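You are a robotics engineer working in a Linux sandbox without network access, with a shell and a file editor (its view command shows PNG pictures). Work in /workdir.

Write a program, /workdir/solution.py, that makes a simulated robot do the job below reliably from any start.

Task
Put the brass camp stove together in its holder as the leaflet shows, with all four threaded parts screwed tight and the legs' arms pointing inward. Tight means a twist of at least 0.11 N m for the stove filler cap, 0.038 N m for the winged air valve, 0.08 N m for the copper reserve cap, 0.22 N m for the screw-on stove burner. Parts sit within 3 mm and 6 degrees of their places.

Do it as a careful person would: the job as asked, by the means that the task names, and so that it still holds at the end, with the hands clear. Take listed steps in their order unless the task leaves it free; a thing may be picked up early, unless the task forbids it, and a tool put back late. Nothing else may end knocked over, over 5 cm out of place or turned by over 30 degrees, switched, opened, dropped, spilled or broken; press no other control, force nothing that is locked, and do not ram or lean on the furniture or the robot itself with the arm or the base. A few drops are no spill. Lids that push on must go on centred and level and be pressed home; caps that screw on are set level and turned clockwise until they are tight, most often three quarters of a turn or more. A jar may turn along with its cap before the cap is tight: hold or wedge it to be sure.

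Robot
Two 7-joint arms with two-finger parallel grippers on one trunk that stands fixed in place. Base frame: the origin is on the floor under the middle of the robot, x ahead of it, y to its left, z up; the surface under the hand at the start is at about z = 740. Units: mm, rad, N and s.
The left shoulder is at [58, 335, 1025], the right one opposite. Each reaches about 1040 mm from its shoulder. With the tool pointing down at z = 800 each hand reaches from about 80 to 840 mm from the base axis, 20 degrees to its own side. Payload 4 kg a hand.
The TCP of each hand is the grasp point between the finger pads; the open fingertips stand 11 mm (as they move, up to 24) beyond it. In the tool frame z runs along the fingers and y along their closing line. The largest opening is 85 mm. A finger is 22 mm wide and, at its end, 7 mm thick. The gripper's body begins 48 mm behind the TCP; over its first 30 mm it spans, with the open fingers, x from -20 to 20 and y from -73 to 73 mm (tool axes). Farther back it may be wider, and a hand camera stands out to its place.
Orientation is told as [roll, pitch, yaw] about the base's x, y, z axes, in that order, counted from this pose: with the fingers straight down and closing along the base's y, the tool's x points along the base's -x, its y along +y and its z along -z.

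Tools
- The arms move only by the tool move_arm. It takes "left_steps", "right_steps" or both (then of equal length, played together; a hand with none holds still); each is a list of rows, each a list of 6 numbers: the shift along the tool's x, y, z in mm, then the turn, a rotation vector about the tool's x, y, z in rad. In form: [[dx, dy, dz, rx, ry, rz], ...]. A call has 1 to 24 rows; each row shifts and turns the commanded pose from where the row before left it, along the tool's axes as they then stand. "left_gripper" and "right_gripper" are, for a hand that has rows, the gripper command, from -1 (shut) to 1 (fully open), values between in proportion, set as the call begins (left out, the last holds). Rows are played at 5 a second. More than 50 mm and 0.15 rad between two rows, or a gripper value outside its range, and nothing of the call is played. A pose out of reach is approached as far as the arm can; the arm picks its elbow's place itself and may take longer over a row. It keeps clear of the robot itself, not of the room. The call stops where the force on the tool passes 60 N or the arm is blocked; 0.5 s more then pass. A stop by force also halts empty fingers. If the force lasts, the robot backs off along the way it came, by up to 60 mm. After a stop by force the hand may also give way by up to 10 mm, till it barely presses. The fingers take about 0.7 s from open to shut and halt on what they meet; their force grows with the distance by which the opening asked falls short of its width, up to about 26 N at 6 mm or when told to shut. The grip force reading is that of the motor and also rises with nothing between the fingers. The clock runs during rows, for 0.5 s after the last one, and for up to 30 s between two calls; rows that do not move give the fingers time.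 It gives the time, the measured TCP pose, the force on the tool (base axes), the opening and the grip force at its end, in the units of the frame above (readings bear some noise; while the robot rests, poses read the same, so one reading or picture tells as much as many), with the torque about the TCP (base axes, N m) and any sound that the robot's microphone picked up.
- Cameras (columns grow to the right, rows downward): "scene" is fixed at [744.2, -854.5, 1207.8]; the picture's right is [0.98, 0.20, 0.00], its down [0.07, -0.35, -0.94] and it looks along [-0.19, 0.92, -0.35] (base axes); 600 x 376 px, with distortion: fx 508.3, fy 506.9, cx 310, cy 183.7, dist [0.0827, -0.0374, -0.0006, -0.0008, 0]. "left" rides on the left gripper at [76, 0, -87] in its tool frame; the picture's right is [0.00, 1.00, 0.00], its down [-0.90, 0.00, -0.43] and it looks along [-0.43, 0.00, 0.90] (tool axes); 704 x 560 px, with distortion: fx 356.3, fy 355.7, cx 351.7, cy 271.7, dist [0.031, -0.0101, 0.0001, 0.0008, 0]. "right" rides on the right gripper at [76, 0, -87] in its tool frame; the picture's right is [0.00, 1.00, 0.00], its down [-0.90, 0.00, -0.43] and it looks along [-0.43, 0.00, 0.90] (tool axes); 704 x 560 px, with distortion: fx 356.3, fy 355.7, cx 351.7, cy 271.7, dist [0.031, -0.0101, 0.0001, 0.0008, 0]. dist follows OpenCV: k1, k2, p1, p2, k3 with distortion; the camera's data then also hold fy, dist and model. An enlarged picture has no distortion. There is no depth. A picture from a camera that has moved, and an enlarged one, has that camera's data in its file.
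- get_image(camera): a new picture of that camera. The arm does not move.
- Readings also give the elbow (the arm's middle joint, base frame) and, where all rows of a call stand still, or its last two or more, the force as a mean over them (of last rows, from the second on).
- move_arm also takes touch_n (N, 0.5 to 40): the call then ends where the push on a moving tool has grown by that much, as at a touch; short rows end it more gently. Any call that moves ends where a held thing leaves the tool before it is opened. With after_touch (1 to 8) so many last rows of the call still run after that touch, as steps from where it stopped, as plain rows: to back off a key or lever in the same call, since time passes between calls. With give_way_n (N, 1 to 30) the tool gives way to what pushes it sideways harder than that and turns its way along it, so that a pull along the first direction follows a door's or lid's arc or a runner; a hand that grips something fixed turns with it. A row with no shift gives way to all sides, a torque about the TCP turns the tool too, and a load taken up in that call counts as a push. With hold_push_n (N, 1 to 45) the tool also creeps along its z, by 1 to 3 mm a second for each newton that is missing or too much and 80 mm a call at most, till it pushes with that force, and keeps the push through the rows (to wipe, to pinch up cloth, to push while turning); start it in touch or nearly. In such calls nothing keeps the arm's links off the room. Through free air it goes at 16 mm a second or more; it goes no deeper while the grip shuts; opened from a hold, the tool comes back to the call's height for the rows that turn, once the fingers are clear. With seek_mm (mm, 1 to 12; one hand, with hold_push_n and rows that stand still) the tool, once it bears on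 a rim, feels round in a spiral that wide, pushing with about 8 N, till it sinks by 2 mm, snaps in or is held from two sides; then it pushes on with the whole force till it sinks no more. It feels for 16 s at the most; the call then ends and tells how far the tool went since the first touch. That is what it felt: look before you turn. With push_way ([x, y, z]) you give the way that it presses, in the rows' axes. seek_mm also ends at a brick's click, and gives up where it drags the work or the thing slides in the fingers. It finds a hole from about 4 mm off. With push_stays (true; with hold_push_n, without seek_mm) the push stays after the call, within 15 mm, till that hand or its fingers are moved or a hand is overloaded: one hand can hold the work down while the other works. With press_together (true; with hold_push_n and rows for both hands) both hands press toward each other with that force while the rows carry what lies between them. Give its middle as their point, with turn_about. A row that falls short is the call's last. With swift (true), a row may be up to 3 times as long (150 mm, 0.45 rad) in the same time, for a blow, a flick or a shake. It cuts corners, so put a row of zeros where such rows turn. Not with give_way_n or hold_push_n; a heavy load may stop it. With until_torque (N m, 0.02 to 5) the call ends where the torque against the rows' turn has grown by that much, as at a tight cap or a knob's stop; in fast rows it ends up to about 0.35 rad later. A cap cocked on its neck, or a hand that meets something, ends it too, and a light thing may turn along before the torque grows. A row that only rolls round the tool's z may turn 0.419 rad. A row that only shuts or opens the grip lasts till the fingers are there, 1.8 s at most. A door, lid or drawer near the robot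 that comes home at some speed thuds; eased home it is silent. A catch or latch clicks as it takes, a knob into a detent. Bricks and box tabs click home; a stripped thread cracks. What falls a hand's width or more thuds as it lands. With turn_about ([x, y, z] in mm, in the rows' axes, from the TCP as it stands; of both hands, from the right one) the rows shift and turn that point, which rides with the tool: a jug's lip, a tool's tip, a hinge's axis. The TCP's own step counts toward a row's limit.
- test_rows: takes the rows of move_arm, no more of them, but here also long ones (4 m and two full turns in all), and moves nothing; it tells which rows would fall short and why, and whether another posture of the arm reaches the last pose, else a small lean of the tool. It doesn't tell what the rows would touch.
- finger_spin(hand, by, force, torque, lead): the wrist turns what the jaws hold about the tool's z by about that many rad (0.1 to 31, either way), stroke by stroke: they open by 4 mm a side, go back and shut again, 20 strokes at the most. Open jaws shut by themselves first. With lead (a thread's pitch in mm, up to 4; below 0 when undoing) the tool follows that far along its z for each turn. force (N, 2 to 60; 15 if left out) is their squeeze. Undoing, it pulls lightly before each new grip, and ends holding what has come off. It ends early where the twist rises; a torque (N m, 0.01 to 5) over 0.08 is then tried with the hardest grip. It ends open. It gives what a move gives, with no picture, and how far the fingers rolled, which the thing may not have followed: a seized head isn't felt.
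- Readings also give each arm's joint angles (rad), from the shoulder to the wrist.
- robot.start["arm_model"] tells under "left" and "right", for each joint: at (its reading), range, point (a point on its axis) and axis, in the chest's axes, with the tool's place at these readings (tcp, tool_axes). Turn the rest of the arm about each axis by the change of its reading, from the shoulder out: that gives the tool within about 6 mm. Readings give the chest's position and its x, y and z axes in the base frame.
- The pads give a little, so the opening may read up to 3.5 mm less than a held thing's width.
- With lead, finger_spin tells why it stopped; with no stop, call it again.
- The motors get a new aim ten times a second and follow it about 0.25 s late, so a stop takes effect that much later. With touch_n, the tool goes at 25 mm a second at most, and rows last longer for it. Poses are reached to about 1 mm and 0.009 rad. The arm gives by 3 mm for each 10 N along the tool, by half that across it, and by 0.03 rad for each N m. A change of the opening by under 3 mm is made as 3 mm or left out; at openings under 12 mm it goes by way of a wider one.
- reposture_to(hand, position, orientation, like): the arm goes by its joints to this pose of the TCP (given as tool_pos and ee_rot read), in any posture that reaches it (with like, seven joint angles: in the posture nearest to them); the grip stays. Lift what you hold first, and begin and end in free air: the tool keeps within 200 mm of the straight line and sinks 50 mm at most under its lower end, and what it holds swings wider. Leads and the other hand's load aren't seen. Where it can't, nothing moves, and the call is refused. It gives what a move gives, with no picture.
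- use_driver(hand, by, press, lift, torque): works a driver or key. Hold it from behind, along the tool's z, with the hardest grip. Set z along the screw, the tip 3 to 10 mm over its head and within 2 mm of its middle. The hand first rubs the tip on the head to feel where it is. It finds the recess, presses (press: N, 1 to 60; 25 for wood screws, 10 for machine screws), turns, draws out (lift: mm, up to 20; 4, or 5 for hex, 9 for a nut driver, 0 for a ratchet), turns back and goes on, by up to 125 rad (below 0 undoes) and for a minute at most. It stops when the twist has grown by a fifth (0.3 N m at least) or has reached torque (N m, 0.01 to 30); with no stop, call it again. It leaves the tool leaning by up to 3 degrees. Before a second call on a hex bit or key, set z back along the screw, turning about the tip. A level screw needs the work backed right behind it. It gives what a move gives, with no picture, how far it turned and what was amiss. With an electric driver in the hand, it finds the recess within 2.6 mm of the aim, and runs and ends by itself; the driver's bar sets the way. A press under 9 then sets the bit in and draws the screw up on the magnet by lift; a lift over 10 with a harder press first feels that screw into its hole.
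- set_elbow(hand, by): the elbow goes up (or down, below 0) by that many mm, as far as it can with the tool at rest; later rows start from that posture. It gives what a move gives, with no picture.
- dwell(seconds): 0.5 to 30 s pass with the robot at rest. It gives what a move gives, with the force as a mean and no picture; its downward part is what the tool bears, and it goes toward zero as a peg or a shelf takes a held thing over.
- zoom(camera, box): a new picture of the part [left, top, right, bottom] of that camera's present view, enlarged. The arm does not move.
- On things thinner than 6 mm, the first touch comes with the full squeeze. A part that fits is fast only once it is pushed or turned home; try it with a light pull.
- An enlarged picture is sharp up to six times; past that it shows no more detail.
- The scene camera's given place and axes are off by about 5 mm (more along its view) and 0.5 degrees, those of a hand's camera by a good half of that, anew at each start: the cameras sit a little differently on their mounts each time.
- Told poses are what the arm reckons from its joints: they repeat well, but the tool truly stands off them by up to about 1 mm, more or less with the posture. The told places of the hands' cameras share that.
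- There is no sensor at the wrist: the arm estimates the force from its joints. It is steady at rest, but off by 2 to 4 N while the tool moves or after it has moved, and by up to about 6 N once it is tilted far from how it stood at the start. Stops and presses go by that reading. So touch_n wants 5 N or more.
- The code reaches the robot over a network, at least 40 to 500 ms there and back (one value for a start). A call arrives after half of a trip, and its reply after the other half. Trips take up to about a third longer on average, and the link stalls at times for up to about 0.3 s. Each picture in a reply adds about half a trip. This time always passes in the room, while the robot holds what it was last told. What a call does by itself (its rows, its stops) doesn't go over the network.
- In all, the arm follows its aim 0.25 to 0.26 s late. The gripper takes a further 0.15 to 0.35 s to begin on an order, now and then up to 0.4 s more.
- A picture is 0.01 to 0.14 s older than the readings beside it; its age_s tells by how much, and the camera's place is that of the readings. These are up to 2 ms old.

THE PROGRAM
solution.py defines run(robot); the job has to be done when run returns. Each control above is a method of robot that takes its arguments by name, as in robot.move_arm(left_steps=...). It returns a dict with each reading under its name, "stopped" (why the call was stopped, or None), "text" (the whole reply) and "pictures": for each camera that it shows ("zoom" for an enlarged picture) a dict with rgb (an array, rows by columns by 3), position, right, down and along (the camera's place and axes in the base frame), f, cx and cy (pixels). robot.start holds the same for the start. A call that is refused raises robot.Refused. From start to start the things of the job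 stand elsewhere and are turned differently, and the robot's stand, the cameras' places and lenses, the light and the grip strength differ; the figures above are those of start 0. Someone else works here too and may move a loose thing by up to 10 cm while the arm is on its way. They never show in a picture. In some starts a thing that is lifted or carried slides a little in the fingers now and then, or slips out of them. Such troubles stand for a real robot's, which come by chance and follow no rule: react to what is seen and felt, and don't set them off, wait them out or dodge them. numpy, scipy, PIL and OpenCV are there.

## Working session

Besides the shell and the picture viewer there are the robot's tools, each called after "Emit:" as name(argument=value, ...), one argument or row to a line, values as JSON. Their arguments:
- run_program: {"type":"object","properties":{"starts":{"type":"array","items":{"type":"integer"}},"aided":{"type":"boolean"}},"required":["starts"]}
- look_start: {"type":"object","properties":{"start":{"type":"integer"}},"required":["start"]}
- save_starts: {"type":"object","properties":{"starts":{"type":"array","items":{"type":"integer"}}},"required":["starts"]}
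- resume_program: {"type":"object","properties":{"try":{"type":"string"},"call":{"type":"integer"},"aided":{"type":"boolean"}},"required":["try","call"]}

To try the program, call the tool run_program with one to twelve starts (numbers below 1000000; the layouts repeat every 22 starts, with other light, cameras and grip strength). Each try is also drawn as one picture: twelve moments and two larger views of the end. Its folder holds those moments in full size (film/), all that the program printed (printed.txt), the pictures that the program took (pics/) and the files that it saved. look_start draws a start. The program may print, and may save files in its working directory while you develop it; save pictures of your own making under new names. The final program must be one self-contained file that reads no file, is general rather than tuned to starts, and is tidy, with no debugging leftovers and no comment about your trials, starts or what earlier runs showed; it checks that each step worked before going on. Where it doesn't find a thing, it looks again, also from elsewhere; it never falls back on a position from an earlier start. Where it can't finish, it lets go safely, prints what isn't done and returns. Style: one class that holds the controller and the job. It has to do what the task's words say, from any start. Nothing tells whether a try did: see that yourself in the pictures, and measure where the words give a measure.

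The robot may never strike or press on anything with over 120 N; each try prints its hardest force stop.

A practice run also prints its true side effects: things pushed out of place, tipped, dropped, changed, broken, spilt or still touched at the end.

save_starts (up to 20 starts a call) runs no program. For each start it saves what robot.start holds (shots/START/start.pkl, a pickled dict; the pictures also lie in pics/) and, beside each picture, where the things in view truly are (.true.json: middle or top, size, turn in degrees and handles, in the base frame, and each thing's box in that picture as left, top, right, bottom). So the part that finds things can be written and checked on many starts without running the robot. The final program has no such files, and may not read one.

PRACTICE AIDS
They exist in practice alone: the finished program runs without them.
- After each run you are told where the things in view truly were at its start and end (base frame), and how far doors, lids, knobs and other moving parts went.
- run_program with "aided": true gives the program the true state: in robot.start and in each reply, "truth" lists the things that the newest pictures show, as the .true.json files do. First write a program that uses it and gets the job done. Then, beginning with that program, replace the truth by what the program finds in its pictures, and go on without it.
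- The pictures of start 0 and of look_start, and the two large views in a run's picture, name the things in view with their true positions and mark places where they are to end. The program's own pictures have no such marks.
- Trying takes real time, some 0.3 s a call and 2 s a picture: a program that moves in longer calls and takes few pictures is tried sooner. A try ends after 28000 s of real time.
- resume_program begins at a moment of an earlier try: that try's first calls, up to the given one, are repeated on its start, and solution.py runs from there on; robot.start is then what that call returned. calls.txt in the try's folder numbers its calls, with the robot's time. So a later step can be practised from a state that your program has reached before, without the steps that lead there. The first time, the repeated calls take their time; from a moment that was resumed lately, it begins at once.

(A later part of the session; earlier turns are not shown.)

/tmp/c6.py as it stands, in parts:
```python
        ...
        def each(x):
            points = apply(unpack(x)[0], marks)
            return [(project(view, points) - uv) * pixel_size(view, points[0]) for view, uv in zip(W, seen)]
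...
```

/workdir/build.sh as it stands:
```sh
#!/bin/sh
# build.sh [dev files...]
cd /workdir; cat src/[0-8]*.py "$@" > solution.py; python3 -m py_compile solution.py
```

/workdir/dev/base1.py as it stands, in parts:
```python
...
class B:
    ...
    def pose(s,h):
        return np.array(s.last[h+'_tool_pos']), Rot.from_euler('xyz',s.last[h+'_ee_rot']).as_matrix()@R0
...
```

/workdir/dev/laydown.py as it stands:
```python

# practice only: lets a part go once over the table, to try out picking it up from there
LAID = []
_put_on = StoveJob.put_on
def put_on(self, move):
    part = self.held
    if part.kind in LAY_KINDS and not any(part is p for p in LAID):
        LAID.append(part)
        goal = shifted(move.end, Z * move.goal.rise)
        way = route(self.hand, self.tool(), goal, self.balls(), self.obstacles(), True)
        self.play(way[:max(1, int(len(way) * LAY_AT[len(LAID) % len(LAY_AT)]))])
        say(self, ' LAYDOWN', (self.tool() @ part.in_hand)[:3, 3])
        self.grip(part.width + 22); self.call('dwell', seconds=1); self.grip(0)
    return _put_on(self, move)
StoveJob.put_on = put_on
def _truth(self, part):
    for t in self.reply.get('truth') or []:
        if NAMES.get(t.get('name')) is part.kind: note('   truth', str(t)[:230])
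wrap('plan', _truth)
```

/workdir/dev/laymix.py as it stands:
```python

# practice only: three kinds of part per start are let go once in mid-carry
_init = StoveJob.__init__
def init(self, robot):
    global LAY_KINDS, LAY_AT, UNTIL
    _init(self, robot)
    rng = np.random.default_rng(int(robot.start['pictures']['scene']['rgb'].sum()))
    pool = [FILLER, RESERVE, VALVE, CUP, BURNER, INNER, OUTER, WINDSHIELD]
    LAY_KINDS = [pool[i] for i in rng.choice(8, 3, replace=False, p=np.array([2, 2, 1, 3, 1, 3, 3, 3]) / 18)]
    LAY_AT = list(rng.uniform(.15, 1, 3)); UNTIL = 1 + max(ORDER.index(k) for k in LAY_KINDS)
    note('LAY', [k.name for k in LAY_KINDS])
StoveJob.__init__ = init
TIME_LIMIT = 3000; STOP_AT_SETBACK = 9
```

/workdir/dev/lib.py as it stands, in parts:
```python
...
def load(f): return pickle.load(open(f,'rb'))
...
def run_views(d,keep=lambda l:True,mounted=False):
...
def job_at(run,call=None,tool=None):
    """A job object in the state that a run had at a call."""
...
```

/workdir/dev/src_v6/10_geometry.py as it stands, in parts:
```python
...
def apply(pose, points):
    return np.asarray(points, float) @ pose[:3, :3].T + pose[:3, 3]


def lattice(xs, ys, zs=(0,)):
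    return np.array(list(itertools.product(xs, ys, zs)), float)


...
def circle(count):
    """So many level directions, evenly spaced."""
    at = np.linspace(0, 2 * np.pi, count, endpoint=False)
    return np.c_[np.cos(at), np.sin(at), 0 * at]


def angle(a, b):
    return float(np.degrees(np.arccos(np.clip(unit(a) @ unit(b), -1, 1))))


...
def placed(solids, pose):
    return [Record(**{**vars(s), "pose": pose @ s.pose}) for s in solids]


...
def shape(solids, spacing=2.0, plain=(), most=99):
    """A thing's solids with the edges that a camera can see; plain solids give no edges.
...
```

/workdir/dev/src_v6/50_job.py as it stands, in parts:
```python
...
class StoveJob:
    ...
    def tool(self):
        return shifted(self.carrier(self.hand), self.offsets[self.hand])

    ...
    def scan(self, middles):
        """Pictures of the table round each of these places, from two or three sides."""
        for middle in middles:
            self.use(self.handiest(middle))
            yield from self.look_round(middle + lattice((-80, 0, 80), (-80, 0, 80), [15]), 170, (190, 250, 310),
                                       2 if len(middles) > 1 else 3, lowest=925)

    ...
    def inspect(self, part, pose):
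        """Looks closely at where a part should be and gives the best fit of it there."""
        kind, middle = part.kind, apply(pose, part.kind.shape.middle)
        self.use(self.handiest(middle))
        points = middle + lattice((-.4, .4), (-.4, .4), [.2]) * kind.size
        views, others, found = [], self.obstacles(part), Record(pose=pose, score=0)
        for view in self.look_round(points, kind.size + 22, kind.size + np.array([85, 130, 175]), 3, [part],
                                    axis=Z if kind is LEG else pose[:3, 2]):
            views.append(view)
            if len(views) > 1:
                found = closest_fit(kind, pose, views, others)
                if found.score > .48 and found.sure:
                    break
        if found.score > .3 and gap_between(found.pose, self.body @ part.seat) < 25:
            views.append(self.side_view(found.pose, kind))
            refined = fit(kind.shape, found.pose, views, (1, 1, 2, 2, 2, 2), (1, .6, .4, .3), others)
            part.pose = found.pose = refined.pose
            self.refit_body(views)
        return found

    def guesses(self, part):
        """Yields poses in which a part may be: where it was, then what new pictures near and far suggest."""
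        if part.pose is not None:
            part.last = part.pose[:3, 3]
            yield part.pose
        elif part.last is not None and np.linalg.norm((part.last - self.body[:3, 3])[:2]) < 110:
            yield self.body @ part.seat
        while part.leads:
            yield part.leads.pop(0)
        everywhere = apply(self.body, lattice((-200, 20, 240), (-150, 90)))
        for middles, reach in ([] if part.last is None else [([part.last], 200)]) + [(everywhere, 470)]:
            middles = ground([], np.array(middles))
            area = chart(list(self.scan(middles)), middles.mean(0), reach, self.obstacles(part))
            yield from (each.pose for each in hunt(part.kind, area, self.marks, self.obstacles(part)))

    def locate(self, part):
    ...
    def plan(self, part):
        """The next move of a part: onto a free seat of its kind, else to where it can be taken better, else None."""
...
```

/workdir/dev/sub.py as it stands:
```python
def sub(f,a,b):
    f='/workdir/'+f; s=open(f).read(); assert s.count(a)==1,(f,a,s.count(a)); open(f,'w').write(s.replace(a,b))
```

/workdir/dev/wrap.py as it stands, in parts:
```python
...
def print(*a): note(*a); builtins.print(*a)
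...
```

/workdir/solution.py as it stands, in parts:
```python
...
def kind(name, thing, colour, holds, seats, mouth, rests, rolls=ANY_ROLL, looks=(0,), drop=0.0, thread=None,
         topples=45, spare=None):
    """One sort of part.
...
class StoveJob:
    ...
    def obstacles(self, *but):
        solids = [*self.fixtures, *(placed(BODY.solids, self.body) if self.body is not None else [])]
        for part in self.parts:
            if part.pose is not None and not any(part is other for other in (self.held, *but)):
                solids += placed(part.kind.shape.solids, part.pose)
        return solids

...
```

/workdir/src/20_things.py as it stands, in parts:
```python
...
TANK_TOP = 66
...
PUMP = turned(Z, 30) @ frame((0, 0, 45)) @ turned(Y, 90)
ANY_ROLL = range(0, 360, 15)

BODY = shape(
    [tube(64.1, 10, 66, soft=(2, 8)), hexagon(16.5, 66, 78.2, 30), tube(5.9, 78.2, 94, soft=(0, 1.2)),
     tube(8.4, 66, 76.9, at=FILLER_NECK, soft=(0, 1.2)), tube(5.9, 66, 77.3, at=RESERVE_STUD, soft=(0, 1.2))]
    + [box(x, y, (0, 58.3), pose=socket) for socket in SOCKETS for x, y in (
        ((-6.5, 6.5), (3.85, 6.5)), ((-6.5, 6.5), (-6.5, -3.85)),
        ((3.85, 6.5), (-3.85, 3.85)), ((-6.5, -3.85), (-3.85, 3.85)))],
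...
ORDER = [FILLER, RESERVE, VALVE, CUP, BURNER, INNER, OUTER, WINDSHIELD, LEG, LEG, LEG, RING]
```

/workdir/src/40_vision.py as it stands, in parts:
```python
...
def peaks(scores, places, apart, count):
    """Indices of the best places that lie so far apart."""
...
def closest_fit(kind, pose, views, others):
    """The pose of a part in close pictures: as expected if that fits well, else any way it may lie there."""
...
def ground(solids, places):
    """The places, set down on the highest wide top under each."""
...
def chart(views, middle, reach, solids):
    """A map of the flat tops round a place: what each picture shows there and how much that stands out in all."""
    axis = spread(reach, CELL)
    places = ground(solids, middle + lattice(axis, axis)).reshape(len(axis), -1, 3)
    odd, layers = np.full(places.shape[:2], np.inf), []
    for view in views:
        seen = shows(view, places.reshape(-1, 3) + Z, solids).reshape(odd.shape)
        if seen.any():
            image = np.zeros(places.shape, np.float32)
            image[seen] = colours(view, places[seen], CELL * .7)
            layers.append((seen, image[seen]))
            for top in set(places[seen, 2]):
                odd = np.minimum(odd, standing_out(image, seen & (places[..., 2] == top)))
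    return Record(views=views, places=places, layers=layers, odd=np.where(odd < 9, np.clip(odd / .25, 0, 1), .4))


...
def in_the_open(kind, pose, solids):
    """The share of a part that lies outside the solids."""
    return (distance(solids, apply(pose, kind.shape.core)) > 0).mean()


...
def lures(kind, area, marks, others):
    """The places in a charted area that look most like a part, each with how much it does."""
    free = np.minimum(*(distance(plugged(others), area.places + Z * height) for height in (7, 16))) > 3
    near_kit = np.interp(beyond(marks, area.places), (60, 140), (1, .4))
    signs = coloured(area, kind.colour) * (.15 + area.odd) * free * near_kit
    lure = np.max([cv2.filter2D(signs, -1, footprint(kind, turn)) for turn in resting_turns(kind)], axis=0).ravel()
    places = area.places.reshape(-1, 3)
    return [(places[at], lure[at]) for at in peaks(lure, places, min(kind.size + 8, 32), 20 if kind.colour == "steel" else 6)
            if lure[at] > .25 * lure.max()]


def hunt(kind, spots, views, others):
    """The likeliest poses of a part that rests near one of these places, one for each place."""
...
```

```bash
cd /workdir; export OMP_NUM_THREADS=1 OPENBLAS_NUM_THREADS=1; cmp solution.py dev/solution_035.py && echo "solution.py still the validated build"; grep -n "hunt\|TANK" src/*.py; cat > /tmp/t2.py <<'E'
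exec(open('/workdir/dev/lib.py').read())
from collections import defaultdict
R=defaultdict(list)
for d in sorted(glob.glob('/workdir/runs/03[0-46]_*')):
    run=d.split('/')[-1]
    try: SS=load(d+'/states.pkl')
    except Exception: continue
    for c in list(SS):
        job=job_at(run,c)
        for p in job.parts:
            if p.pose is not None:
                R[p.kind.name].append((round(in_the_open(p.kind,p.pose,job.obstacles(p)),2),run,c))
for k,v in R.items():
    seen={}
    for o,run,c in sorted(v): seen.setdefault(run,(o,c))
    print(k,len(v),list(seen.items())[:4])
print([ (o,c) for o,run,c in R['filler cap'] if run=='036_start14'])
E
timeout 550 python /tmp/t2.py
```

```text
solution.py still the validated build
src/20_things.py:7:TANK_TOP = 66
src/40_vision.py:483:def hunt(kind, spots, views, others):
src/50_job.py:247:            part.leads = [each.pose for each in hunt(kind, area, self.marks, self.obstacles())]
src/50_job.py:290:            yield from (each.pose for each in hunt(part.kind, area, self.marks, self.obstacles(part)))Traceback (most recent call last):
  File "/tmp/t2.py", line 9, in <module>
    job=job_at(run,c)
  File "<string>", line 68, in job_at
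IndexError: list index out of range
```

```bash
cd /workdir; export OMP_NUM_THREADS=1 OPENBLAS_NUM_THREADS=1; cat > /tmp/t2.py <<'E'
exec(open('/workdir/dev/lib.py').read())
from collections import defaultdict
R=defaultdict(list)
for d in sorted(glob.glob('/workdir/runs/03[0-46]_*')):
    run=d.split('/')[-1]
    try: SS=load(d+'/states.pkl')
    except Exception: continue
    for c,S in SS.items():
        fixed=[Record(**s) for s in S['fixtures']]+placed(BODY.solids,S['body'])
        for i,(k,p) in enumerate(zip(ORDER,S['parts'])):
            if p['pose'] is not None:
                others=fixed+[s for j,(k2,q) in enumerate(zip(ORDER,S['parts'])) if j!=i and q['pose'] is not None for s in placed(k2.shape.solids,q['pose'])]
                R[k.name].append((round(float(in_the_open(k,p['pose'],others)),2),run,c))
for k,v in R.items():
    seen={}
    for o,run,c in sorted(v): seen.setdefault(run,(o,c))
    print(k,len(v),list(seen.items())[:4])
print([ (o,c) for o,run,c in R['filler cap'] if run=='036_start14'])
E
timeout 550 python /tmp/t2.py; grep -h -B0 -A1 " WEAK" runs/03[01]_*/log.txt | grep -B1 " plan " | grep WEAK | cut -c1-150 | head -30
```

```text
filler cap 536 [('036_start14', (0.5, 573)), ('030_start19', (0.85, 805)), ('031_start50', (0.85, 160)), ('032_start19', (0.85, 805))]
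reserve cap 560 [('030_start19', (0.93, 805)), ('032_start19', (0.93, 805)), ('033_start19', (0.93, 805)), ('034_start19', (0.93, 805))]
air valve 584 [('036_start12', (0.78, 456)), ('036_start9', (0.88, 558)), ('031_start49', (0.93, 344)), ('030_start19', (0.97, 805))]
spirit cup 669 [('030_start19', (1.0, 805)), ('031_start44', (1.0, 77)), ('031_start45', (1.0, 77)), ('031_start46', (1.0, 80))]
burner 695 [('031_start50', (0.9, 709)), ('036_start14', (0.9, 353)), ('030_start19', (0.93, 805)), ('031_start44', (0.93, 704))]
inner flame cap 606 [('030_start19', (0.93, 805)), ('031_start53', (0.93, 736)), ('032_start19', (0.93, 805)), ('033_start19', (0.93, 805))]
outer flame cap 626 [('036_start9', (0.93, 89)), ('031_start50', (0.97, 102)), ('031_start53', (0.97, 89)), ('036_start12', (0.97, 1086))]
windshield 650 [('030_start19', (1.0, 805)), ('031_start44', (1.0, 83)), ('031_start45', (1.0, 86)), ('031_start46', (1.0, 86))]
leg 2210 [('030_start19', (0.82, 805)), ('031_start44', (0.82, 58)), ('031_start45', (0.82, 58)), ('031_start46', (0.82, 59))]
pot ring 716 [('031_start45', (0.97, 64)), ('036_start14', (0.97, 64)), ('030_start19', (1.0, 805)), ('031_start44', (1.0, 64))]
[(1.0, 186), (0.62, 353), (0.7, 468), (0.5, 573), (1.0, 834)]
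```

```bash
cd /workdir; export OMP_NUM_THREADS=1 OPENBLAS_NUM_THREADS=1; cat > /tmp/e2.py <<'E'
exec(open('/workdir/dev/sub.py').read())
sub('src/20_things.py','TANK_TOP = 66\n','')
sub('src/20_things.py','ANY_ROLL = range(0, 360, 15)\n','TANK_TOP = np.vstack([radius * circle(count) + Z * 66 for radius, count in ((19, 7), (38, 13), (55, 18))])\nANY_ROLL = range(0, 360, 15)\n')
sub('src/40_vision.py','''    return [(places[at], lure[at]) for at in peaks(lure, places, min(kind.size + 8, 32), 20 if kind.colour == "steel" else 6)
            if lure[at] > .25 * lure.max()]
''','''    best = peaks(lure, places, min(kind.size + 8, 32), 20 if kind.colour == "steel" else 6)
    return [(places[at], lure[at]) for at in best if lure[at] > .25 * lure.max()]
''')
sub('src/50_job.py','''            part.leads = [each.pose for each in hunt(kind, area, self.marks, self.obstacles())]
''','''            spots = lures(kind, area, self.marks, self.obstacles())
            part.leads = [each.pose for each in hunt(kind, spots, views, self.obstacles())]
''')
sub('src/50_job.py','''        everywhere = apply(self.body, lattice((-200, 20, 240), (-150, 90)))
        for middles, reach in ([] if part.last is None else [([part.last], 200)]) + [(everywhere, 470)]:
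            middles = ground([], np.array(middles))
            area = chart(list(self.scan(middles)), middles.mean(0), reach, self.obstacles(part))
            yield from (each.pose for each in hunt(part.kind, area, self.marks, self.obstacles(part)))
''','''        regions, on_tank = [(apply(self.body, lattice((-200, 20, 240), (-150, 90))), 470)], []
        if part.last is not None:
            regions.insert(0, (part.last[None], 200))
            on_tank = [(spot, .35) for spot in apply(self.body, TANK_TOP) if np.hypot(*(spot - part.last)[:2]) < 110]
        for middles, reach in regions:
            middles = ground([], middles)
            views, others = list(self.scan(middles)), self.obstacles(part)
            spots = lures(part.kind, chart(views, middles.mean(0), reach, others), self.marks, others)
            yield from (each.pose for each in hunt(part.kind, spots + on_tank, views, others))
''')
sub('src/50_job.py','''                    break
        if found.score > .3 and gap_between''','''                    break
        if found.score < .48 and in_the_open(kind, found.pose, others) < .75:
            found.score /= 2
        if found.score > .3 and gap_between''')
sub('src/40_vision.py','return Record(views=views, places=places,','return Record(places=places,')
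E
python /tmp/e2.py; grep -n "area.views\|\.views" src/*.py dev/wrap.py; cat > /tmp/t3.py <<'E'
exec(open('/workdir/dev/lib.py').read())
for run,call,name,k in [('036_start6',236,'reserve cap',3),('036_start8',267,'reserve cap',3),('036_start10',231,'reserve cap',3),('036_start0',531,'spirit cup',3),('036_start14',210,'filler cap',3),('036_start9',371,'air valve',3)][int(sys.argv[1])::2]:
    job=job_at(run,call); part=next(p for p in job.parts if p.kind.name==name); kind=part.kind
    V=[v for v in run_views('/workdir/runs/'+run,lambda l:call<l['call']<=call+26,True) if v.camera!='scene'][k:k+3]
    job.scan=lambda m:V
    g=job.guesses(part); next(g); pose=next(g)
    f=closest_fit(kind,pose,V,job.obstacles(part)); part.pose=f.pose
    print(run,name,apply(f.pose,kind.shape.middle),f'tilt {angle(f.pose[:3,2],Z):.0f} score {f.score:.2f}',flush=True)
    t=time.time(); m=job.plan(part)
    print('   ',m and (m.hand,'seat' if m.goal.final else m.place[:3,3],round(m.cost),m.width,m.gap,round(angle(-m.tool[:3,2],Z))),f'{time.time()-t:.0f}s',flush=True)
E
(timeout 500 python /tmp/t3.py 0 > /tmp/o0 2>&1 &); timeout 500 python /tmp/t3.py 1 > /tmp/o1 2>&1; sleep 20; cat /tmp/o0 /tmp/o1
```

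```text
036_start6 reserve cap [620.29  80.22 824.44] tilt 1 score 0.65
    ('left', 'seat', 17, 22.6, 6, 1) 1s
036_start10 reserve cap [565.42  77.99 826.86] tilt 90 score 0.59
    ('right', array([431.51, -51.77, 742.2 ]), 55, 22.6, 6, 40) 9s
036_start14 filler cap [625.9  -83.49 826.69] tilt 1 score 0.70
    ('right', 'seat', 30, 25.4, 6, 1) 2s
036_start8 reserve cap [620.49 103.18 824.26] tilt 0 score 0.67
    ('left', 'seat', 17, 22.6, 6, 0) 1s
036_start0 spirit cup [597.38  -0.05 839.21] tilt 90 score 0.54
    ('right', array([681.02, 139.49, 755.1 ]), 64, 48, 6, 35) 10s
036_start9 air valve [626.49  10.99 745.32] tilt 103 score 0.50
    ('right', array([ 681.31, -124.69,  762.26]), 215, 12.8, 6, 10) 17s
```

```bash
cd /workdir; ./build.sh dev/wrap.py dev/laydown.py dev/laymix.py; wc -l solution.py
```

```text
2126 solution.py
```

Emit:
run_program(
  starts=[0,6,8,10,14,1,4,7,11,13,15,17],
  aided=true,
)

```text
start 0: the program ran to its end; ended at 2110 s after 1118 calls; force stops 0; side effects: st shield on the floor; picture: runs/037_start0/film.png
truly, at the start (base frame, mm): spirit cup middle [523.0, -96.0, 746.0], turned -8.0 degrees; inner flame cap middle [821.0, 16.0, 750.0], turned -40.0 degrees; black outer flame cap middle [906.0, -68.0, 755.0], turned -75.0 degrees; stove windshield middle [414.0, 151.0, 787.0], turned -41.0 degrees; stove leg middle [364.0, 110.0, 820.0], turned -131.0 degrees; stove leg middle [402.0, 77.0, 820.0], turned -131.0 degrees; stove leg middle [439.0, 44.0, 820.0], turned -131.0 degrees; iron pot ring middle [526.0, 218.0, 768.0], turned -41.0 degrees; stove filler cap middle [513.0, -177.0, 751.0], turned -140.0 degrees; winged air valve middle [703.0, 121.0, 746.0], turned -3.0 degrees; copper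 reserve cap middle [831.0, -43.0, 761.0], turned 127.0 degrees; screw-on stove burner middle [587.0, -255.0, 758.0], turned -78.0 degrees; stove frame board middle [467.0, 150.0, 756.0], turned -41.0 degrees; brass stove body middle [610.0, 22.0, 796.0], turned -45.0 degrees; stove leaflet middle [794.0, 253.0, 873.0], turned -50.0 degrees; stove burner board middle [731.0, -118.0, 751.0], turned -45.0 degrees
truly, at the end (base frame, mm): spirit cup middle [601.0, 21.0, 833.0], turned -24.0 degrees; black outer flame cap middle [602.0, 21.0, 882.0], turned 73.0 degrees; stove windshield middle [-140.0, 352.0, 29.0], turned 144.0 degrees; stove leg middle [365.0, 111.0, 820.0], turned -131.0 degrees; stove leg middle [402.0, 77.0, 820.0], turned -131.0 degrees; stove leg middle [440.0, 44.0, 820.0], turned -131.0 degrees; iron pot ring middle [526.0, 218.0, 768.0], turned -41.0 degrees; stove filler cap middle [570.0, -10.0, 828.0], turned -142.0 degrees; winged air valve middle [570.0, -10.0, 842.0], turned -164.0 degrees; copper reserve cap middle [590.0, 65.0, 824.0], turned 105.0 degrees; screw-on stove burner middle [602.0, 21.0, 857.0], turned -145.0 degrees; door lever middle [644.0, 872.0, 1021.0], turned to -0.0 degrees (shut 0.0, open 40.0)
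truly, parts that move: door lever turns from 0 (shut) to 40 (open) degrees: -0 at the start, -0 to -0 on the way, -0 at the end
Setback with the spirit cup: it is no longer where it was.
Setback with the spirit cup: it slipped in the fingers.
Setback with the outer flame cap: it slipped in the fingers.
Setback with the windshield: it slipped in the fingers.
Stopped: the windshield was not found.
Not done: seating the windshield, seating the leg, seating the leg, seating the leg, seating the pot ring.
calls 1118 real 2664 sim 2109.7

start 6: the program ran to its end; ended at 1926 s after 1050 calls; force stops 0; side effects: none; picture: runs/037_start6/film.png
truly, at the start (base frame, mm): spirit cup middle [430.0, 1.0, 746.0], turned -60.0 degrees; inner flame cap middle [824.0, -114.0, 749.0], turned 0.0 degrees; black outer flame cap middle [778.0, -143.0, 764.0], turned 8.0 degrees; stove windshield middle [386.0, 209.0, 787.0], turned -44.0 degrees; stove leg middle [335.0, 170.0, 820.0], turned -134.0 degrees; stove leg middle [371.0, 136.0, 820.0], turned -134.0 degrees; stove leg middle [407.0, 101.0, 820.0], turned -134.0 degrees; iron pot ring middle [501.0, 271.0, 768.0], turned -44.0 degrees; stove filler cap middle [701.0, 151.0, 751.0], turned 125.0 degrees; winged air valve middle [561.0, -45.0, 746.0], turned 101.0 degrees; copper reserve cap middle [727.0, 29.0, 761.0], turned -30.0 degrees; screw-on stove burner middle [530.0, 30.0, 764.0], turned -153.0 degrees; stove frame board middle [439.0, 206.0, 756.0], turned -44.0 degrees; brass stove body middle [610.0, 93.0, 796.0], turned -45.0 degrees; stove leaflet middle [824.0, 292.0, 873.0], turned -35.0 degrees
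truly, at the end (base frame, mm): spirit cup middle [601.0, 92.0, 833.0], turned -31.0 degrees; inner flame cap middle [601.0, 92.0, 879.0], turned 161.0 degrees; black outer flame cap middle [602.0, 92.0, 882.0], turned 52.0 degrees; stove windshield middle [602.0, 92.0, 850.0], turned 110.0 degrees; stove leg middle [335.0, 170.0, 820.0], turned -134.0 degrees; stove leg middle [371.0, 136.0, 820.0], turned -134.0 degrees; stove leg middle [407.0, 101.0, 820.0], turned -134.0 degrees; iron pot ring middle [502.0, 271.0, 768.0], turned -44.0 degrees; stove filler cap middle [569.0, 60.0, 828.0], turned -158.0 degrees; winged air valve middle [569.0, 60.0, 842.0], turned 179.0 degrees; copper reserve cap middle [590.0, 136.0, 824.0], turned -4.0 degrees; screw-on stove burner middle [601.0, 92.0, 857.0], turned -171.0 degrees; stove frame board middle [439.0, 206.0, 756.0], turned -44.0 degrees
Setback with the filler cap: it slipped in the fingers.
Setback with the filler cap: it is no longer where it was.
Setback with the inner flame cap: it slipped in the fingers.
Setback with the windshield: it slipped in the fingers.
Stopped: UNTIL.
Not done: seating the leg, seating the leg, seating the leg, seating the pot ring.
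calls 1050 real 2502 sim 1925.6

start 8: the program ran to its end; ended at 1971 s after 1059 calls; force stops 0; side effects: none; picture: runs/037_start8/film.png
truly, at the start (base frame, mm): spirit cup middle [428.0, 168.0, 758.0], turned 114.0 degrees; inner flame cap middle [764.0, 130.0, 749.0], turned 119.0 degrees; black outer flame cap middle [542.0, -58.0, 752.0], turned -133.0 degrees; stove windshield middle [453.0, 49.0, 775.0], turned 138.0 degrees; stove leg middle [324.0, 171.0, 820.0], turned -135.0 degrees; stove leg middle [360.0, 135.0, 820.0], turned -135.0 degrees; stove leg middle [395.0, 100.0, 820.0], turned -135.0 degrees; iron pot ring middle [492.0, 269.0, 768.0], turned -45.0 degrees; stove filler cap middle [689.0, 169.0, 751.0], turned 11.0 degrees; winged air valve middle [664.0, -64.0, 758.0], turned 102.0 degrees; copper reserve cap middle [754.0, -35.0, 761.0], turned -3.0 degrees; screw-on stove burner middle [528.0, 18.0, 757.0], turned 130.0 degrees; stove frame board middle [429.0, 205.0, 756.0], turned -45.0 degrees; brass stove body middle [610.0, 93.0, 796.0], turned -45.0 degrees; stove leaflet middle [817.0, 340.0, 873.0], turned -61.0 degrees; stove burner board middle [739.0, -100.0, 751.0], turned -65.0 degrees
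truly, at the end (base frame, mm): spirit cup middle [601.0, 93.0, 833.0], turned -114.0 degrees; inner flame cap middle [601.0, 92.0, 879.0], turned 134.0 degrees; black outer flame cap middle [601.0, 92.0, 882.0], turned 138.0 degrees; stove windshield middle [453.0, 49.0, 775.0], turned 138.0 degrees; stove leg middle [324.0, 171.0, 820.0], turned -135.0 degrees; stove leg middle [360.0, 135.0, 820.0], turned -135.0 degrees; stove leg middle [395.0, 100.0, 820.0], turned -135.0 degrees; iron pot ring middle [492.0, 269.0, 768.0], turned -45.0 degrees; stove filler cap middle [569.0, 61.0, 828.0], turned -11.0 degrees; winged air valve middle [569.0, 61.0, 842.0], turned 134.0 degrees; copper reserve cap middle [590.0, 136.0, 824.0], turned -16.0 degrees; screw-on stove burner middle [601.0, 92.0, 857.0], turned -72.0 degrees; stove frame board middle [429.0, 205.0, 756.0], turned -45.0 degrees
Setback with the reserve cap: it slipped in the fingers.
Setback with the air valve: it is no longer where it was.
Setback with the spirit cup: it slipped in the fingers.
Setback with the outer flame cap: it slipped in the fingers.
Stopped: UNTIL.
Not done: seating the windshield, seating the leg, seating the leg, seating the leg, seating the pot ring.
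calls 1059 real 2437 sim 1971.0

start 10: the program ran to its end; ended at 1612 s after 948 calls; force stops 0; side effects: none; picture: runs/037_start10/film.png
truly, at the start (base frame, mm): spirit cup middle [418.0, 14.0, 746.0], turned -132.0 degrees; inner flame cap middle [742.0, -165.0, 749.0], turned -37.0 degrees; black outer flame cap middle [746.0, 78.0, 752.0], turned -117.0 degrees; stove windshield middle [375.0, 152.0, 787.0], turned 33.0 degrees; stove leg middle [292.0, 133.0, 820.0], turned -135.0 degrees; stove leg middle [327.0, 97.0, 820.0], turned -135.0 degrees; stove leg middle [362.0, 62.0, 820.0], turned -135.0 degrees; iron pot ring middle [461.0, 230.0, 768.0], turned -45.0 degrees; stove filler cap middle [426.0, -74.0, 751.0], turned 126.0 degrees; winged air valve middle [491.0, -79.0, 746.0], turned -107.0 degrees; copper reserve cap middle [633.0, -142.0, 761.0], turned -35.0 degrees; screw-on stove burner middle [502.0, -138.0, 757.0], turned 96.0 degrees; stove frame board middle [397.0, 166.0, 756.0], turned -45.0 degrees; brass stove body middle [575.0, 57.0, 796.0], turned -45.0 degrees; stove leaflet middle [777.0, 296.0, 873.0], turned -41.0 degrees; stove burner board middle [679.0, -99.0, 751.0], turned -45.0 degrees
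truly, at the end (base frame, mm): spirit cup middle [566.0, 57.0, 833.0], turned -121.0 degrees; inner flame cap middle [565.0, 57.0, 879.0], turned 69.0 degrees; black outer flame cap middle [566.0, 57.0, 882.0], turned -158.0 degrees; stove windshield middle [565.0, 56.0, 850.0], turned -40.0 degrees; stove leg middle [292.0, 133.0, 820.0], turned -135.0 degrees; stove leg middle [327.0, 98.0, 820.0], turned -135.0 degrees; stove leg middle [362.0, 62.0, 820.0], turned -135.0 degrees; iron pot ring middle [461.0, 230.0, 768.0], turned -46.0 degrees; stove filler cap middle [533.0, 25.0, 828.0], turned 135.0 degrees; winged air valve middle [533.0, 25.0, 842.0], turned 165.0 degrees; copper reserve cap middle [554.0, 100.0, 824.0], turned 7.0 degrees; screw-on stove burner middle [565.0, 57.0, 857.0], turned 21.0 degrees; light switch rocker middle [802.0, 660.0, 1193.0], turned to 7.0 degrees (shut -7.0, open 7.0)
truly, parts that move: light switch rocker turns from -7 (shut) to 7 (open) degrees: 7 at the start, 7 to 7 on the way, 7 at the end
Setback with the spirit cup: it slipped in the fingers.
Setback with the outer flame cap: it slipped in the fingers.
Setback with the windshield: it slipped in the fingers.
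Setback with the windshield: there is no clear way.
Setback with the windshield: there is no clear way.
Stopped: UNTIL.
Not done: seating the leg, seating the leg, seating the leg, seating the pot ring.
calls 948 real 2024 sim 1612.1

start 14: the program ran to its end; ended at 1870 s after 978 calls; force stops 0; side effects: none; picture: runs/037_start14/film.png
truly, at the start (base frame, mm): spirit cup middle [439.0, -160.0, 746.0], turned -57.0 degrees; inner flame cap middle [629.0, 69.0, 749.0], turned 77.0 degrees; black outer flame cap middle [491.0, -80.0, 752.0], turned -82.0 degrees; stove windshield middle [407.0, 93.0, 787.0], turned -47.0 degrees; stove leg middle [354.0, 58.0, 820.0], turned -137.0 degrees; stove leg middle [388.0, 21.0, 820.0], turned -137.0 degrees; stove leg middle [422.0, -16.0, 820.0], turned -137.0 degrees; iron pot ring middle [526.0, 148.0, 768.0], turned -47.0 degrees; stove filler cap middle [841.0, -91.0, 751.0], turned -81.0 degrees; winged air valve middle [524.0, -149.0, 746.0], turned -23.0 degrees; copper reserve cap middle [690.0, -114.0, 751.0], turned -135.0 degrees; screw-on stove burner middle [579.0, -316.0, 757.0], turned 1.0 degrees; stove frame board middle [460.0, 87.0, 756.0], turned -47.0 degrees; brass stove body middle [610.0, -49.0, 796.0], turned -45.0 degrees
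truly, at the end (base frame, mm): spirit cup middle [601.0, -50.0, 833.0], turned -28.0 degrees; inner flame cap middle [601.0, -50.0, 879.0], turned 27.0 degrees; black outer flame cap middle [602.0, -50.0, 882.0], turned 157.0 degrees; stove windshield middle [460.0, 82.0, 780.0], turned -135.0 degrees; stove leg middle [354.0, 58.0, 820.0], turned -137.0 degrees; stove leg middle [388.0, 21.0, 820.0], turned -137.0 degrees; stove leg middle [422.0, -16.0, 820.0], turned -137.0 degrees; iron pot ring middle [526.0, 148.0, 768.0], turned -47.0 degrees; stove filler cap middle [569.0, -81.0, 828.0], turned -16.0 degrees; winged air valve middle [569.0, -81.0, 842.0], turned -165.0 degrees; copper reserve cap middle [590.0, -6.0, 824.0], turned -101.0 degrees; screw-on stove burner middle [601.0, -50.0, 857.0], turned -83.0 degrees; door lever middle [644.0, 801.0, 1021.0], turned to -0.0 degrees (shut 0.0, open 40.0); light switch rocker middle [837.0, 554.0, 1193.0], turned to 7.0 degrees (shut -7.0, open 7.0)
truly, parts that move: light switch rocker turns from -7 (shut) to 7 (open) degrees: 7 at the start, 7 to 7 on the way, 7 at the end; door lever turns from 0 (shut) to 40 (open) degrees: -0 at the start, -0 to -0 on the way, -0 at the end
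Setback with the reserve cap: it slipped in the fingers.
Setback with the inner flame cap: it slipped in the fingers.
Setback with the windshield: it slipped in the fingers.
Setback with the windshield: there is no clear way.
Setback with the windshield: there is no clear way.
Setback with the windshield: there is no clear way.
Setback with the windshield: there is no clear way.
Setback with the windshield: there is no clear way.
Setback with the windshield: there is no clear way.
Stopped: SETBACKS.
Not done: seating the windshield, seating the leg, seating the leg, seating the leg, seating the pot ring.
calls 978 real 2417 sim 1869.5

start 1: the program ran to its end; ended at 1990 s after 1029 calls; force stops 0; side effects: none; picture: runs/037_start1/film.png
truly, at the start (base frame, mm): spirit cup middle [422.0, -60.0, 746.0], turned -157.0 degrees; inner flame cap middle [646.0, -144.0, 761.0], turned 150.0 degrees; black outer flame cap middle [582.0, -272.0, 755.0], turned 135.0 degrees; stove windshield middle [374.0, 190.0, 787.0], turned -48.0 degrees; stove leg middle [321.0, 154.0, 820.0], turned -138.0 degrees; stove leg middle [355.0, 118.0, 820.0], turned -138.0 degrees; stove leg middle [388.0, 81.0, 820.0], turned -138.0 degrees; iron pot ring middle [493.0, 245.0, 768.0], turned -48.0 degrees; stove filler cap middle [494.0, -11.0, 751.0], turned -109.0 degrees; winged air valve middle [767.0, 53.0, 746.0], turned -84.0 degrees; copper reserve cap middle [739.0, 4.0, 751.0], turned -32.0 degrees; screw-on stove burner middle [444.0, -126.0, 757.0], turned 154.0 degrees; stove frame board middle [427.0, 184.0, 756.0], turned -48.0 degrees; brass stove body middle [575.0, 57.0, 796.0], turned -45.0 degrees; stove leaflet middle [762.0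, 316.0, 873.0], turned -32.0 degrees; stove burner board middle [691.0, -148.0, 751.0], turned -34.0 degrees
truly, at the end (base frame, mm): spirit cup middle [566.0, 57.0, 833.0], turned 13.0 degrees; inner flame cap middle [567.0, 56.0, 879.0], turned 150.0 degrees; black outer flame cap middle [567.0, 57.0, 882.0], turned 83.0 degrees; stove windshield middle [374.0, 190.0, 787.0], turned -48.0 degrees; stove leg middle [321.0, 154.0, 820.0], turned -138.0 degrees; stove leg middle [355.0, 118.0, 820.0], turned -138.0 degrees; stove leg middle [388.0, 81.0, 820.0], turned -138.0 degrees; iron pot ring middle [493.0, 245.0, 768.0], turned -48.0 degrees; stove filler cap middle [534.0, 25.0, 828.0], turned 105.0 degrees; winged air valve middle [534.0, 25.0, 842.0], turned -165.0 degrees; copper reserve cap middle [555.0, 100.0, 824.0], turned 45.0 degrees; screw-on stove burner middle [566.0, 57.0, 857.0], turned -175.0 degrees; stove frame board middle [427.0, 184.0, 756.0], turned -48.0 degrees
Setback with the filler cap: it slipped in the fingers.
Setback with the spirit cup: it slipped in the fingers.
Setback with the outer flame cap: it slipped in the fingers.
Stopped: UNTIL.
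Not done: seating the windshield, seating the leg, seating the leg, seating the leg, seating the pot ring.
calls 1029 real 2532 sim 1989.8

start 4: the program ran to its end; ended at 1656 s after 930 calls; force stops 0; side effects: none; picture: runs/037_start4/film.png
truly, at the start (base frame, mm): spirit cup middle [485.0, 147.0, 758.0], turned 116.0 degrees; inner flame cap middle [805.0, 61.0, 749.0], turned -164.0 degrees; black outer flame cap middle [751.0, 105.0, 752.0], turned 57.0 degrees; stove windshield middle [530.0, -126.0, 775.0], turned -38.0 degrees; stove leg middle [416.0, 116.0, 820.0], turned -137.0 degrees; stove leg middle [450.0, 80.0, 820.0], turned -137.0 degrees; stove leg middle [484.0, 43.0, 820.0], turned -137.0 degrees; iron pot ring middle [589.0, 207.0, 768.0], turned -47.0 degrees; stove filler cap middle [686.0, -269.0, 751.0], turned -49.0 degrees; winged air valve middle [596.0, -74.0, 746.0], turned 159.0 degrees; copper reserve cap middle [803.0, -17.0, 761.0], turned 8.0 degrees; screw-on stove burner middle [911.0, -171.0, 757.0], turned 46.0 degrees; stove frame board middle [523.0, 146.0, 756.0], turned -47.0 degrees; brass stove body middle [681.0, 22.0, 796.0], turned -45.0 degrees; stove leaflet middle [873.0, 274.0, 873.0], turned -46.0 degrees
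truly, at the end (base frame, mm): spirit cup middle [672.0, 21.0, 833.0], turned -80.0 degrees; inner flame cap middle [672.0, 22.0, 879.0], turned -133.0 degrees; black outer flame cap middle [671.0, 21.0, 882.0], turned 50.0 degrees; stove windshield middle [671.0, 22.0, 850.0], turned -11.0 degrees; stove leg middle [416.0, 117.0, 820.0], turned -137.0 degrees; stove leg middle [450.0, 80.0, 820.0], turned -137.0 degrees; stove leg middle [484.0, 43.0, 820.0], turned -137.0 degrees; iron pot ring middle [589.0, 207.0, 768.0], turned -47.0 degrees; stove filler cap middle [640.0, -10.0, 828.0], turned -44.0 degrees; winged air valve middle [640.0, -10.0, 842.0], turned -136.0 degrees; screw-on stove burner middle [672.0, 21.0, 857.0], turned -96.0 degrees
Setback with the reserve cap: it slipped in the fingers.
Setback with the outer flame cap: it slipped in the fingers.
Setback with the windshield: it slipped in the fingers.
Setback with the windshield: there is no clear way.
Stopped: UNTIL.
Not done: seating the leg, seating the leg, seating the leg, seating the pot ring.
calls 930 real 2173 sim 1656.1

start 7: the program ran to its end; ended at 1905 s after 1146 calls; force stops 0; side effects: none; picture: runs/037_start7/film.png
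truly, at the start (base frame, mm): spirit cup middle [586.0, -17.0, 746.0], turned 163.0 degrees; inner flame cap middle [705.0, -168.0, 761.0], turned 90.0 degrees; black outer flame cap middle [979.0, -23.0, 752.0], turned -133.0 degrees; stove windshield middle [529.0, 168.0, 787.0], turned 54.0 degrees; stove leg middle [467.0, 127.0, 820.0], turned -132.0 degrees; stove leg middle [504.0, 93.0, 820.0], turned -132.0 degrees; stove leg middle [541.0, 60.0, 820.0], turned -132.0 degrees; iron pot ring middle [631.0, 232.0, 768.0], turned -42.0 degrees; stove filler cap middle [861.0, 103.0, 751.0], turned 158.0 degrees; winged air valve middle [698.0, -267.0, 746.0], turned -168.0 degrees; copper reserve cap middle [959.0, -143.0, 749.0], turned 11.0 degrees; screw-on stove burner middle [627.0, -130.0, 757.0], turned 56.0 degrees; stove frame board middle [571.0, 166.0, 756.0], turned -42.0 degrees; brass stove body middle [716.0, 57.0, 796.0], turned -45.0 degrees; stove burner board middle [826.0, -147.0, 751.0], turned -44.0 degrees
truly, at the end (base frame, mm): spirit cup middle [586.0, -17.0, 746.0], turned 163.0 degrees; inner flame cap middle [705.0, -168.0, 761.0], turned 90.0 degrees; black outer flame cap middle [979.0, -23.0, 752.0], turned -133.0 degrees; stove windshield middle [529.0, 168.0, 787.0], turned 54.0 degrees; stove leg middle [467.0, 127.0, 820.0], turned -132.0 degrees; stove leg middle [504.0, 93.0, 820.0], turned -132.0 degrees; stove leg middle [541.0, 60.0, 820.0], turned -132.0 degrees; iron pot ring middle [631.0, 232.0, 768.0], turned -42.0 degrees; stove filler cap middle [681.0, 27.0, 833.0], turned -55.0 degrees; winged air valve middle [681.0, 26.0, 846.0], turned 126.0 degrees; copper reserve cap middle [711.0, 99.0, 835.0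], turned 3.0 degrees; screw-on stove burner middle [627.0, -130.0, 757.0], turned 56.0 degrees
Setback with the filler cap: it slipped in the fingers.
Setback with the air valve: the arm did not get there.
Setback with the air valve: the arm did not get there.
Stopped: the air valve could not be brought onto its seat.
Not done: seating the air valve, seating the spirit cup, seating the burner, seating the inner flame cap, seating the outer flame cap, seating the windshield, seating the leg, seating the leg, seating the leg, seating the pot ring.
calls 1146 real 2434 sim 1904.6

start 11: the program ran to its end; ended at 1745 s after 872 calls; force stops 0; side effects: none; picture: runs/037_start11/film.png
truly, at the start (base frame, mm): spirit cup middle [473.0, 99.0, 758.0], turned -132.0 degrees; inner flame cap middle [785.0, -292.0, 761.0], turned 41.0 degrees; black outer flame cap middle [711.0, -376.0, 752.0], turned -9.0 degrees; stove windshield middle [384.0, -47.0, 782.0], turned -143.0 degrees; stove leg middle [432.0, 25.0, 820.0], turned -130.0 degrees; stove leg middle [471.0, -7.0, 820.0], turned -130.0 degrees; stove leg middle [509.0, -39.0, 820.0], turned -130.0 degrees; iron pot ring middle [591.0, 138.0, 768.0], turned -40.0 degrees; stove filler cap middle [629.0, -286.0, 751.0], turned 42.0 degrees; winged air valve middle [562.0, -89.0, 746.0], turned 56.0 degrees; copper reserve cap middle [530.0, -141.0, 749.0], turned 61.0 degrees; screw-on stove burner middle [950.0, -184.0, 757.0], turned 119.0 degrees; stove frame board middle [533.0, 69.0, 756.0], turned -40.0 degrees; brass stove body middle [681.0, -49.0, 796.0], turned -45.0 degrees
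truly, at the end (base frame, mm): spirit cup middle [671.0, -50.0, 833.0], turned 164.0 degrees; inner flame cap middle [772.0, -50.0, 759.0], turned -135.0 degrees; black outer flame cap middle [711.0, -376.0, 752.0], turned -9.0 degrees; stove windshield middle [384.0, -47.0, 782.0], turned -143.0 degrees; stove leg middle [432.0, 25.0, 820.0], turned -130.0 degrees; stove leg middle [471.0, -7.0, 820.0], turned -130.0 degrees; stove leg middle [509.0, -39.0, 820.0], turned -130.0 degrees; iron pot ring middle [591.0, 138.0, 768.0], turned -40.0 degrees; stove filler cap middle [640.0, -81.0, 828.0], turned 36.0 degrees; winged air valve middle [640.0, -81.0, 842.0], turned -45.0 degrees; copper reserve cap middle [661.0, -6.0, 824.0], turned 122.0 degrees; screw-on stove burner middle [672.0, -49.0, 857.0], turned -70.0 degrees; door lever middle [715.0, 801.0, 1021.0], turned to -0.0 degrees (shut 0.0, open 40.0)
truly, parts that move: door lever turns from 0 (shut) to 40 (open) degrees: -0 at the start, -0 to -0 on the way, -0 at the end
Setback with the reserve cap: it slipped in the fingers.
Setback with the air valve: it slipped in the fingers.
Setback with the burner: it slipped in the fingers.
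Setback with the burner: the arm did not get there.
Setback with the inner flame cap: it slipped in the fingers.
Setback with the inner flame cap: there is no way to take hold of it.
Setback with the inner flame cap: there is no way to take hold of it.
Setback with the inner flame cap: there is no way to take hold of it.
Setback with the inner flame cap: there is no way to take hold of it.
Stopped: SETBACKS.
Not done: seating the inner flame cap, seating the outer flame cap, seating the windshield, seating the leg, seating the leg, seating the leg, seating the pot ring.
calls 872 real 2254 sim 1745.4

start 13: the program ran to its end; ended at 1540 s after 885 calls; force stops 0; side effects: st outer on the floor; picture: runs/037_start13/film.png
truly, at the start (base frame, mm): spirit cup middle [381.0, 134.0, 758.0], turned -177.0 degrees; inner flame cap middle [569.0, -248.0, 749.0], turned 11.0 degrees; black outer flame cap middle [568.0, -81.0, 758.0], turned -36.0 degrees; stove windshield middle [357.0, -50.0, 781.0], turned 24.0 degrees; stove leg middle [295.0, 109.0, 820.0], turned -132.0 degrees; stove leg middle [332.0, 75.0, 820.0], turned -132.0 degrees; stove leg middle [369.0, 42.0, 820.0], turned -132.0 degrees; iron pot ring middle [458.0, 215.0, 768.0], turned -42.0 degrees; stove filler cap middle [424.0, -91.0, 751.0], turned 103.0 degrees; winged air valve middle [509.0, -210.0, 746.0], turned -75.0 degrees; copper reserve cap middle [498.0, -144.0, 749.0], turned -118.0 degrees; screw-on stove burner middle [839.0, -105.0, 758.0], turned -177.0 degrees; stove frame board middle [398.0, 148.0, 756.0], turned -42.0 degrees; brass stove body middle [575.0, 57.0, 796.0], turned -45.0 degrees; stove burner board middle [678.0, -97.0, 751.0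], turned -44.0 degrees; stove leaflet middle [752.0, 262.0, 873.0], turned -50.0 degrees
truly, at the end (base frame, mm): spirit cup middle [565.0, 57.0, 833.0], turned -64.0 degrees; inner flame cap middle [566.0, 57.0, 879.0], turned -20.0 degrees; black outer flame cap middle [319.0, -1379.0, 15.0], turned 90.0 degrees; stove windshield middle [357.0, -50.0, 781.0], turned 24.0 degrees; stove leg middle [295.0, 109.0, 820.0], turned -132.0 degrees; stove leg middle [332.0, 75.0, 820.0], turned -132.0 degrees; stove leg middle [369.0, 42.0, 820.0], turned -132.0 degrees; iron pot ring middle [458.0, 215.0, 768.0], turned -42.0 degrees; stove filler cap middle [533.0, 25.0, 828.0], turned 94.0 degrees; winged air valve middle [533.0, 25.0, 842.0], turned 179.0 degrees; copper reserve cap middle [554.0, 100.0, 824.0], turned -129.0 degrees; screw-on stove burner middle [566.0, 57.0, 857.0], turned -114.0 degrees; light switch rocker middle [802.0, 660.0, 1193.0], turned to 7.0 degrees (shut -7.0, open 7.0)
truly, parts that move: light switch rocker turns from -7 (shut) to 7 (open) degrees: 7 at the start, 7 to 7 on the way, 7 at the end; door lever turns from 0 (shut) to 40 (open) degrees: -0 at the start, -0 to -0 on the way, -0 at the end
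Setback with the spirit cup: it slipped in the fingers.
Setback with the outer flame cap: it slipped in the fingers.
Setback with the outer flame cap: it slipped in the fingers.
Stopped: the outer flame cap was not found.
Not done: seating the outer flame cap, seating the windshield, seating the leg, seating the leg, seating the leg, seating the pot ring.
calls 885 real 2048 sim 1540.2

start 15: the program ran to its end; ended at 1111 s after 647 calls; force stops 0; side effects: none; picture: runs/037_start15/film.png
truly, at the start (base frame, mm): spirit cup middle [514.0, -67.0, 746.0], turned 133.0 degrees; inner flame cap middle [643.0, -211.0, 749.0], turned -171.0 degrees; black outer flame cap middle [809.0, -144.0, 764.0], turned 53.0 degrees; stove windshield middle [393.0, 5.0, 782.0], turned -61.0 degrees; stove leg middle [382.0, 132.0, 820.0], turned -132.0 degrees; stove leg middle [419.0, 99.0, 820.0], turned -132.0 degrees; stove leg middle [456.0, 65.0, 820.0], turned -132.0 degrees; iron pot ring middle [545.0, 239.0, 768.0], turned -42.0 degrees; stove filler cap middle [855.0, -25.0, 763.0], turned -153.0 degrees; winged air valve middle [698.0, 173.0, 746.0], turned -130.0 degrees; copper reserve cap middle [798.0, 35.0, 761.0], turned 104.0 degrees; screw-on stove burner middle [750.0, -243.0, 757.0], turned -165.0 degrees; stove frame board middle [485.0, 172.0, 756.0], turned -42.0 degrees; brass stove body middle [645.0, 57.0, 796.0], turned -45.0 degrees; stove leaflet middle [895.0, 258.0, 873.0], turned -46.0 degrees
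truly, at the end (base frame, mm): spirit cup middle [635.0, 57.0, 833.0], turned 140.0 degrees; inner flame cap middle [643.0, -211.0, 749.0], turned -171.0 degrees; black outer flame cap middle [809.0, -144.0, 764.0], turned 53.0 degrees; stove windshield middle [393.0, 5.0, 782.0], turned -61.0 degrees; stove leg middle [382.0, 132.0, 820.0], turned -132.0 degrees; stove leg middle [419.0, 99.0, 820.0], turned -132.0 degrees; stove leg middle [456.0, 65.0, 820.0], turned -132.0 degrees; iron pot ring middle [545.0, 239.0, 768.0], turned -42.0 degrees; stove filler cap middle [604.0, 25.0, 828.0], turned 145.0 degrees; winged air valve middle [604.0, 25.0, 842.0], turned 166.0 degrees; copper reserve cap middle [624.0, 100.0, 824.0], turned 4.0 degrees; screw-on stove burner middle [750.0, -243.0, 757.0], turned -165.0 degrees
Setback with the filler cap: it slipped in the fingers.
Setback with the reserve cap: it slipped in the fingers.
Setback with the spirit cup: it slipped in the fingers.
Stopped: UNTIL.
Not done: seating the burner, seating the inner flame cap, seating the outer flame cap, seating the windshield, seating the leg, seating the leg, seating the leg, seating the pot ring.
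calls 647 real 1614 sim 1110.8

start 17: the program ran to its end; ended at 1126 s after 587 calls; force stops 0; side effects: st air screw is still touched; picture: runs/037_start17/film.png
truly, at the start (base frame, mm): spirit cup middle [374.0, -33.0, 746.0], turned 174.0 degrees; inner flame cap middle [693.0, -90.0, 749.0], turned 135.0 degrees; black outer flame cap middle [660.0, 30.0, 752.0], turned 31.0 degrees; stove windshield middle [496.0, 179.0, 787.0], turned 172.0 degrees; stove leg middle [428.0, 234.0, 820.0], turned 176.0 degrees; stove leg middle [424.0, 184.0, 820.0], turned 176.0 degrees; stove leg middle [421.0, 134.0, 820.0], turned 176.0 degrees; iron pot ring middle [612.0, 171.0, 768.0], turned -94.0 degrees; stove filler cap middle [445.0, -63.0, 751.0], turned 117.0 degrees; winged air valve middle [359.0, -173.0, 758.0], turned 31.0 degrees; copper reserve cap middle [423.0, -253.0, 761.0], turned -70.0 degrees; screw-on stove burner middle [674.0, -300.0, 757.0], turned 54.0 degrees; brass stove body middle [547.0, -16.0, 796.0], turned -90.0 degrees; stove burner board middle [469.0, -239.0, 751.0], turned -90.0 degrees; stove frame board middle [522.0, 177.0, 756.0], turned -94.0 degrees; stove leaflet middle [853.0, -3.0, 873.0], turned -98.0 degrees
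truly, at the end (base frame, mm): spirit cup middle [367.0, -34.0, 746.0], turned 177.0 degrees; inner flame cap middle [693.0, -90.0, 749.0], turned 135.0 degrees; black outer flame cap middle [660.0, 30.0, 752.0], turned 31.0 degrees; stove windshield middle [496.0, 179.0, 787.0], turned 172.0 degrees; stove leg middle [428.0, 234.0, 820.0], turned 176.0 degrees; stove leg middle [424.0, 184.0, 820.0], turned 176.0 degrees; stove leg middle [421.0, 134.0, 820.0], turned 176.0 degrees; iron pot ring middle [612.0, 171.0, 768.0], turned -94.0 degrees; stove filler cap middle [495.0, -10.0, 828.0], turned -129.0 degrees; winged air valve middle [129.0, -9.0, 146.0], turned 126.0 degrees; copper reserve cap middle [563.0, 29.0, 824.0], turned -41.0 degrees; screw-on stove burner middle [674.0, -300.0, 757.0], turned 54.0 degrees; stove burner board middle [469.0, -240.0, 751.0], turned -90.0 degrees
Setback with the filler cap: it slipped in the fingers.
Setback with the air valve: it slipped in the fingers.
Stopped: the air valve was not found.
Not done: seating the air valve, seating the spirit cup, seating the burner, seating the inner flame cap, seating the outer flame cap, seating the windshield, seating the leg, seating the leg, seating the leg, seating the pot ring.
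calls 587 real 1847 sim 1126.2
```

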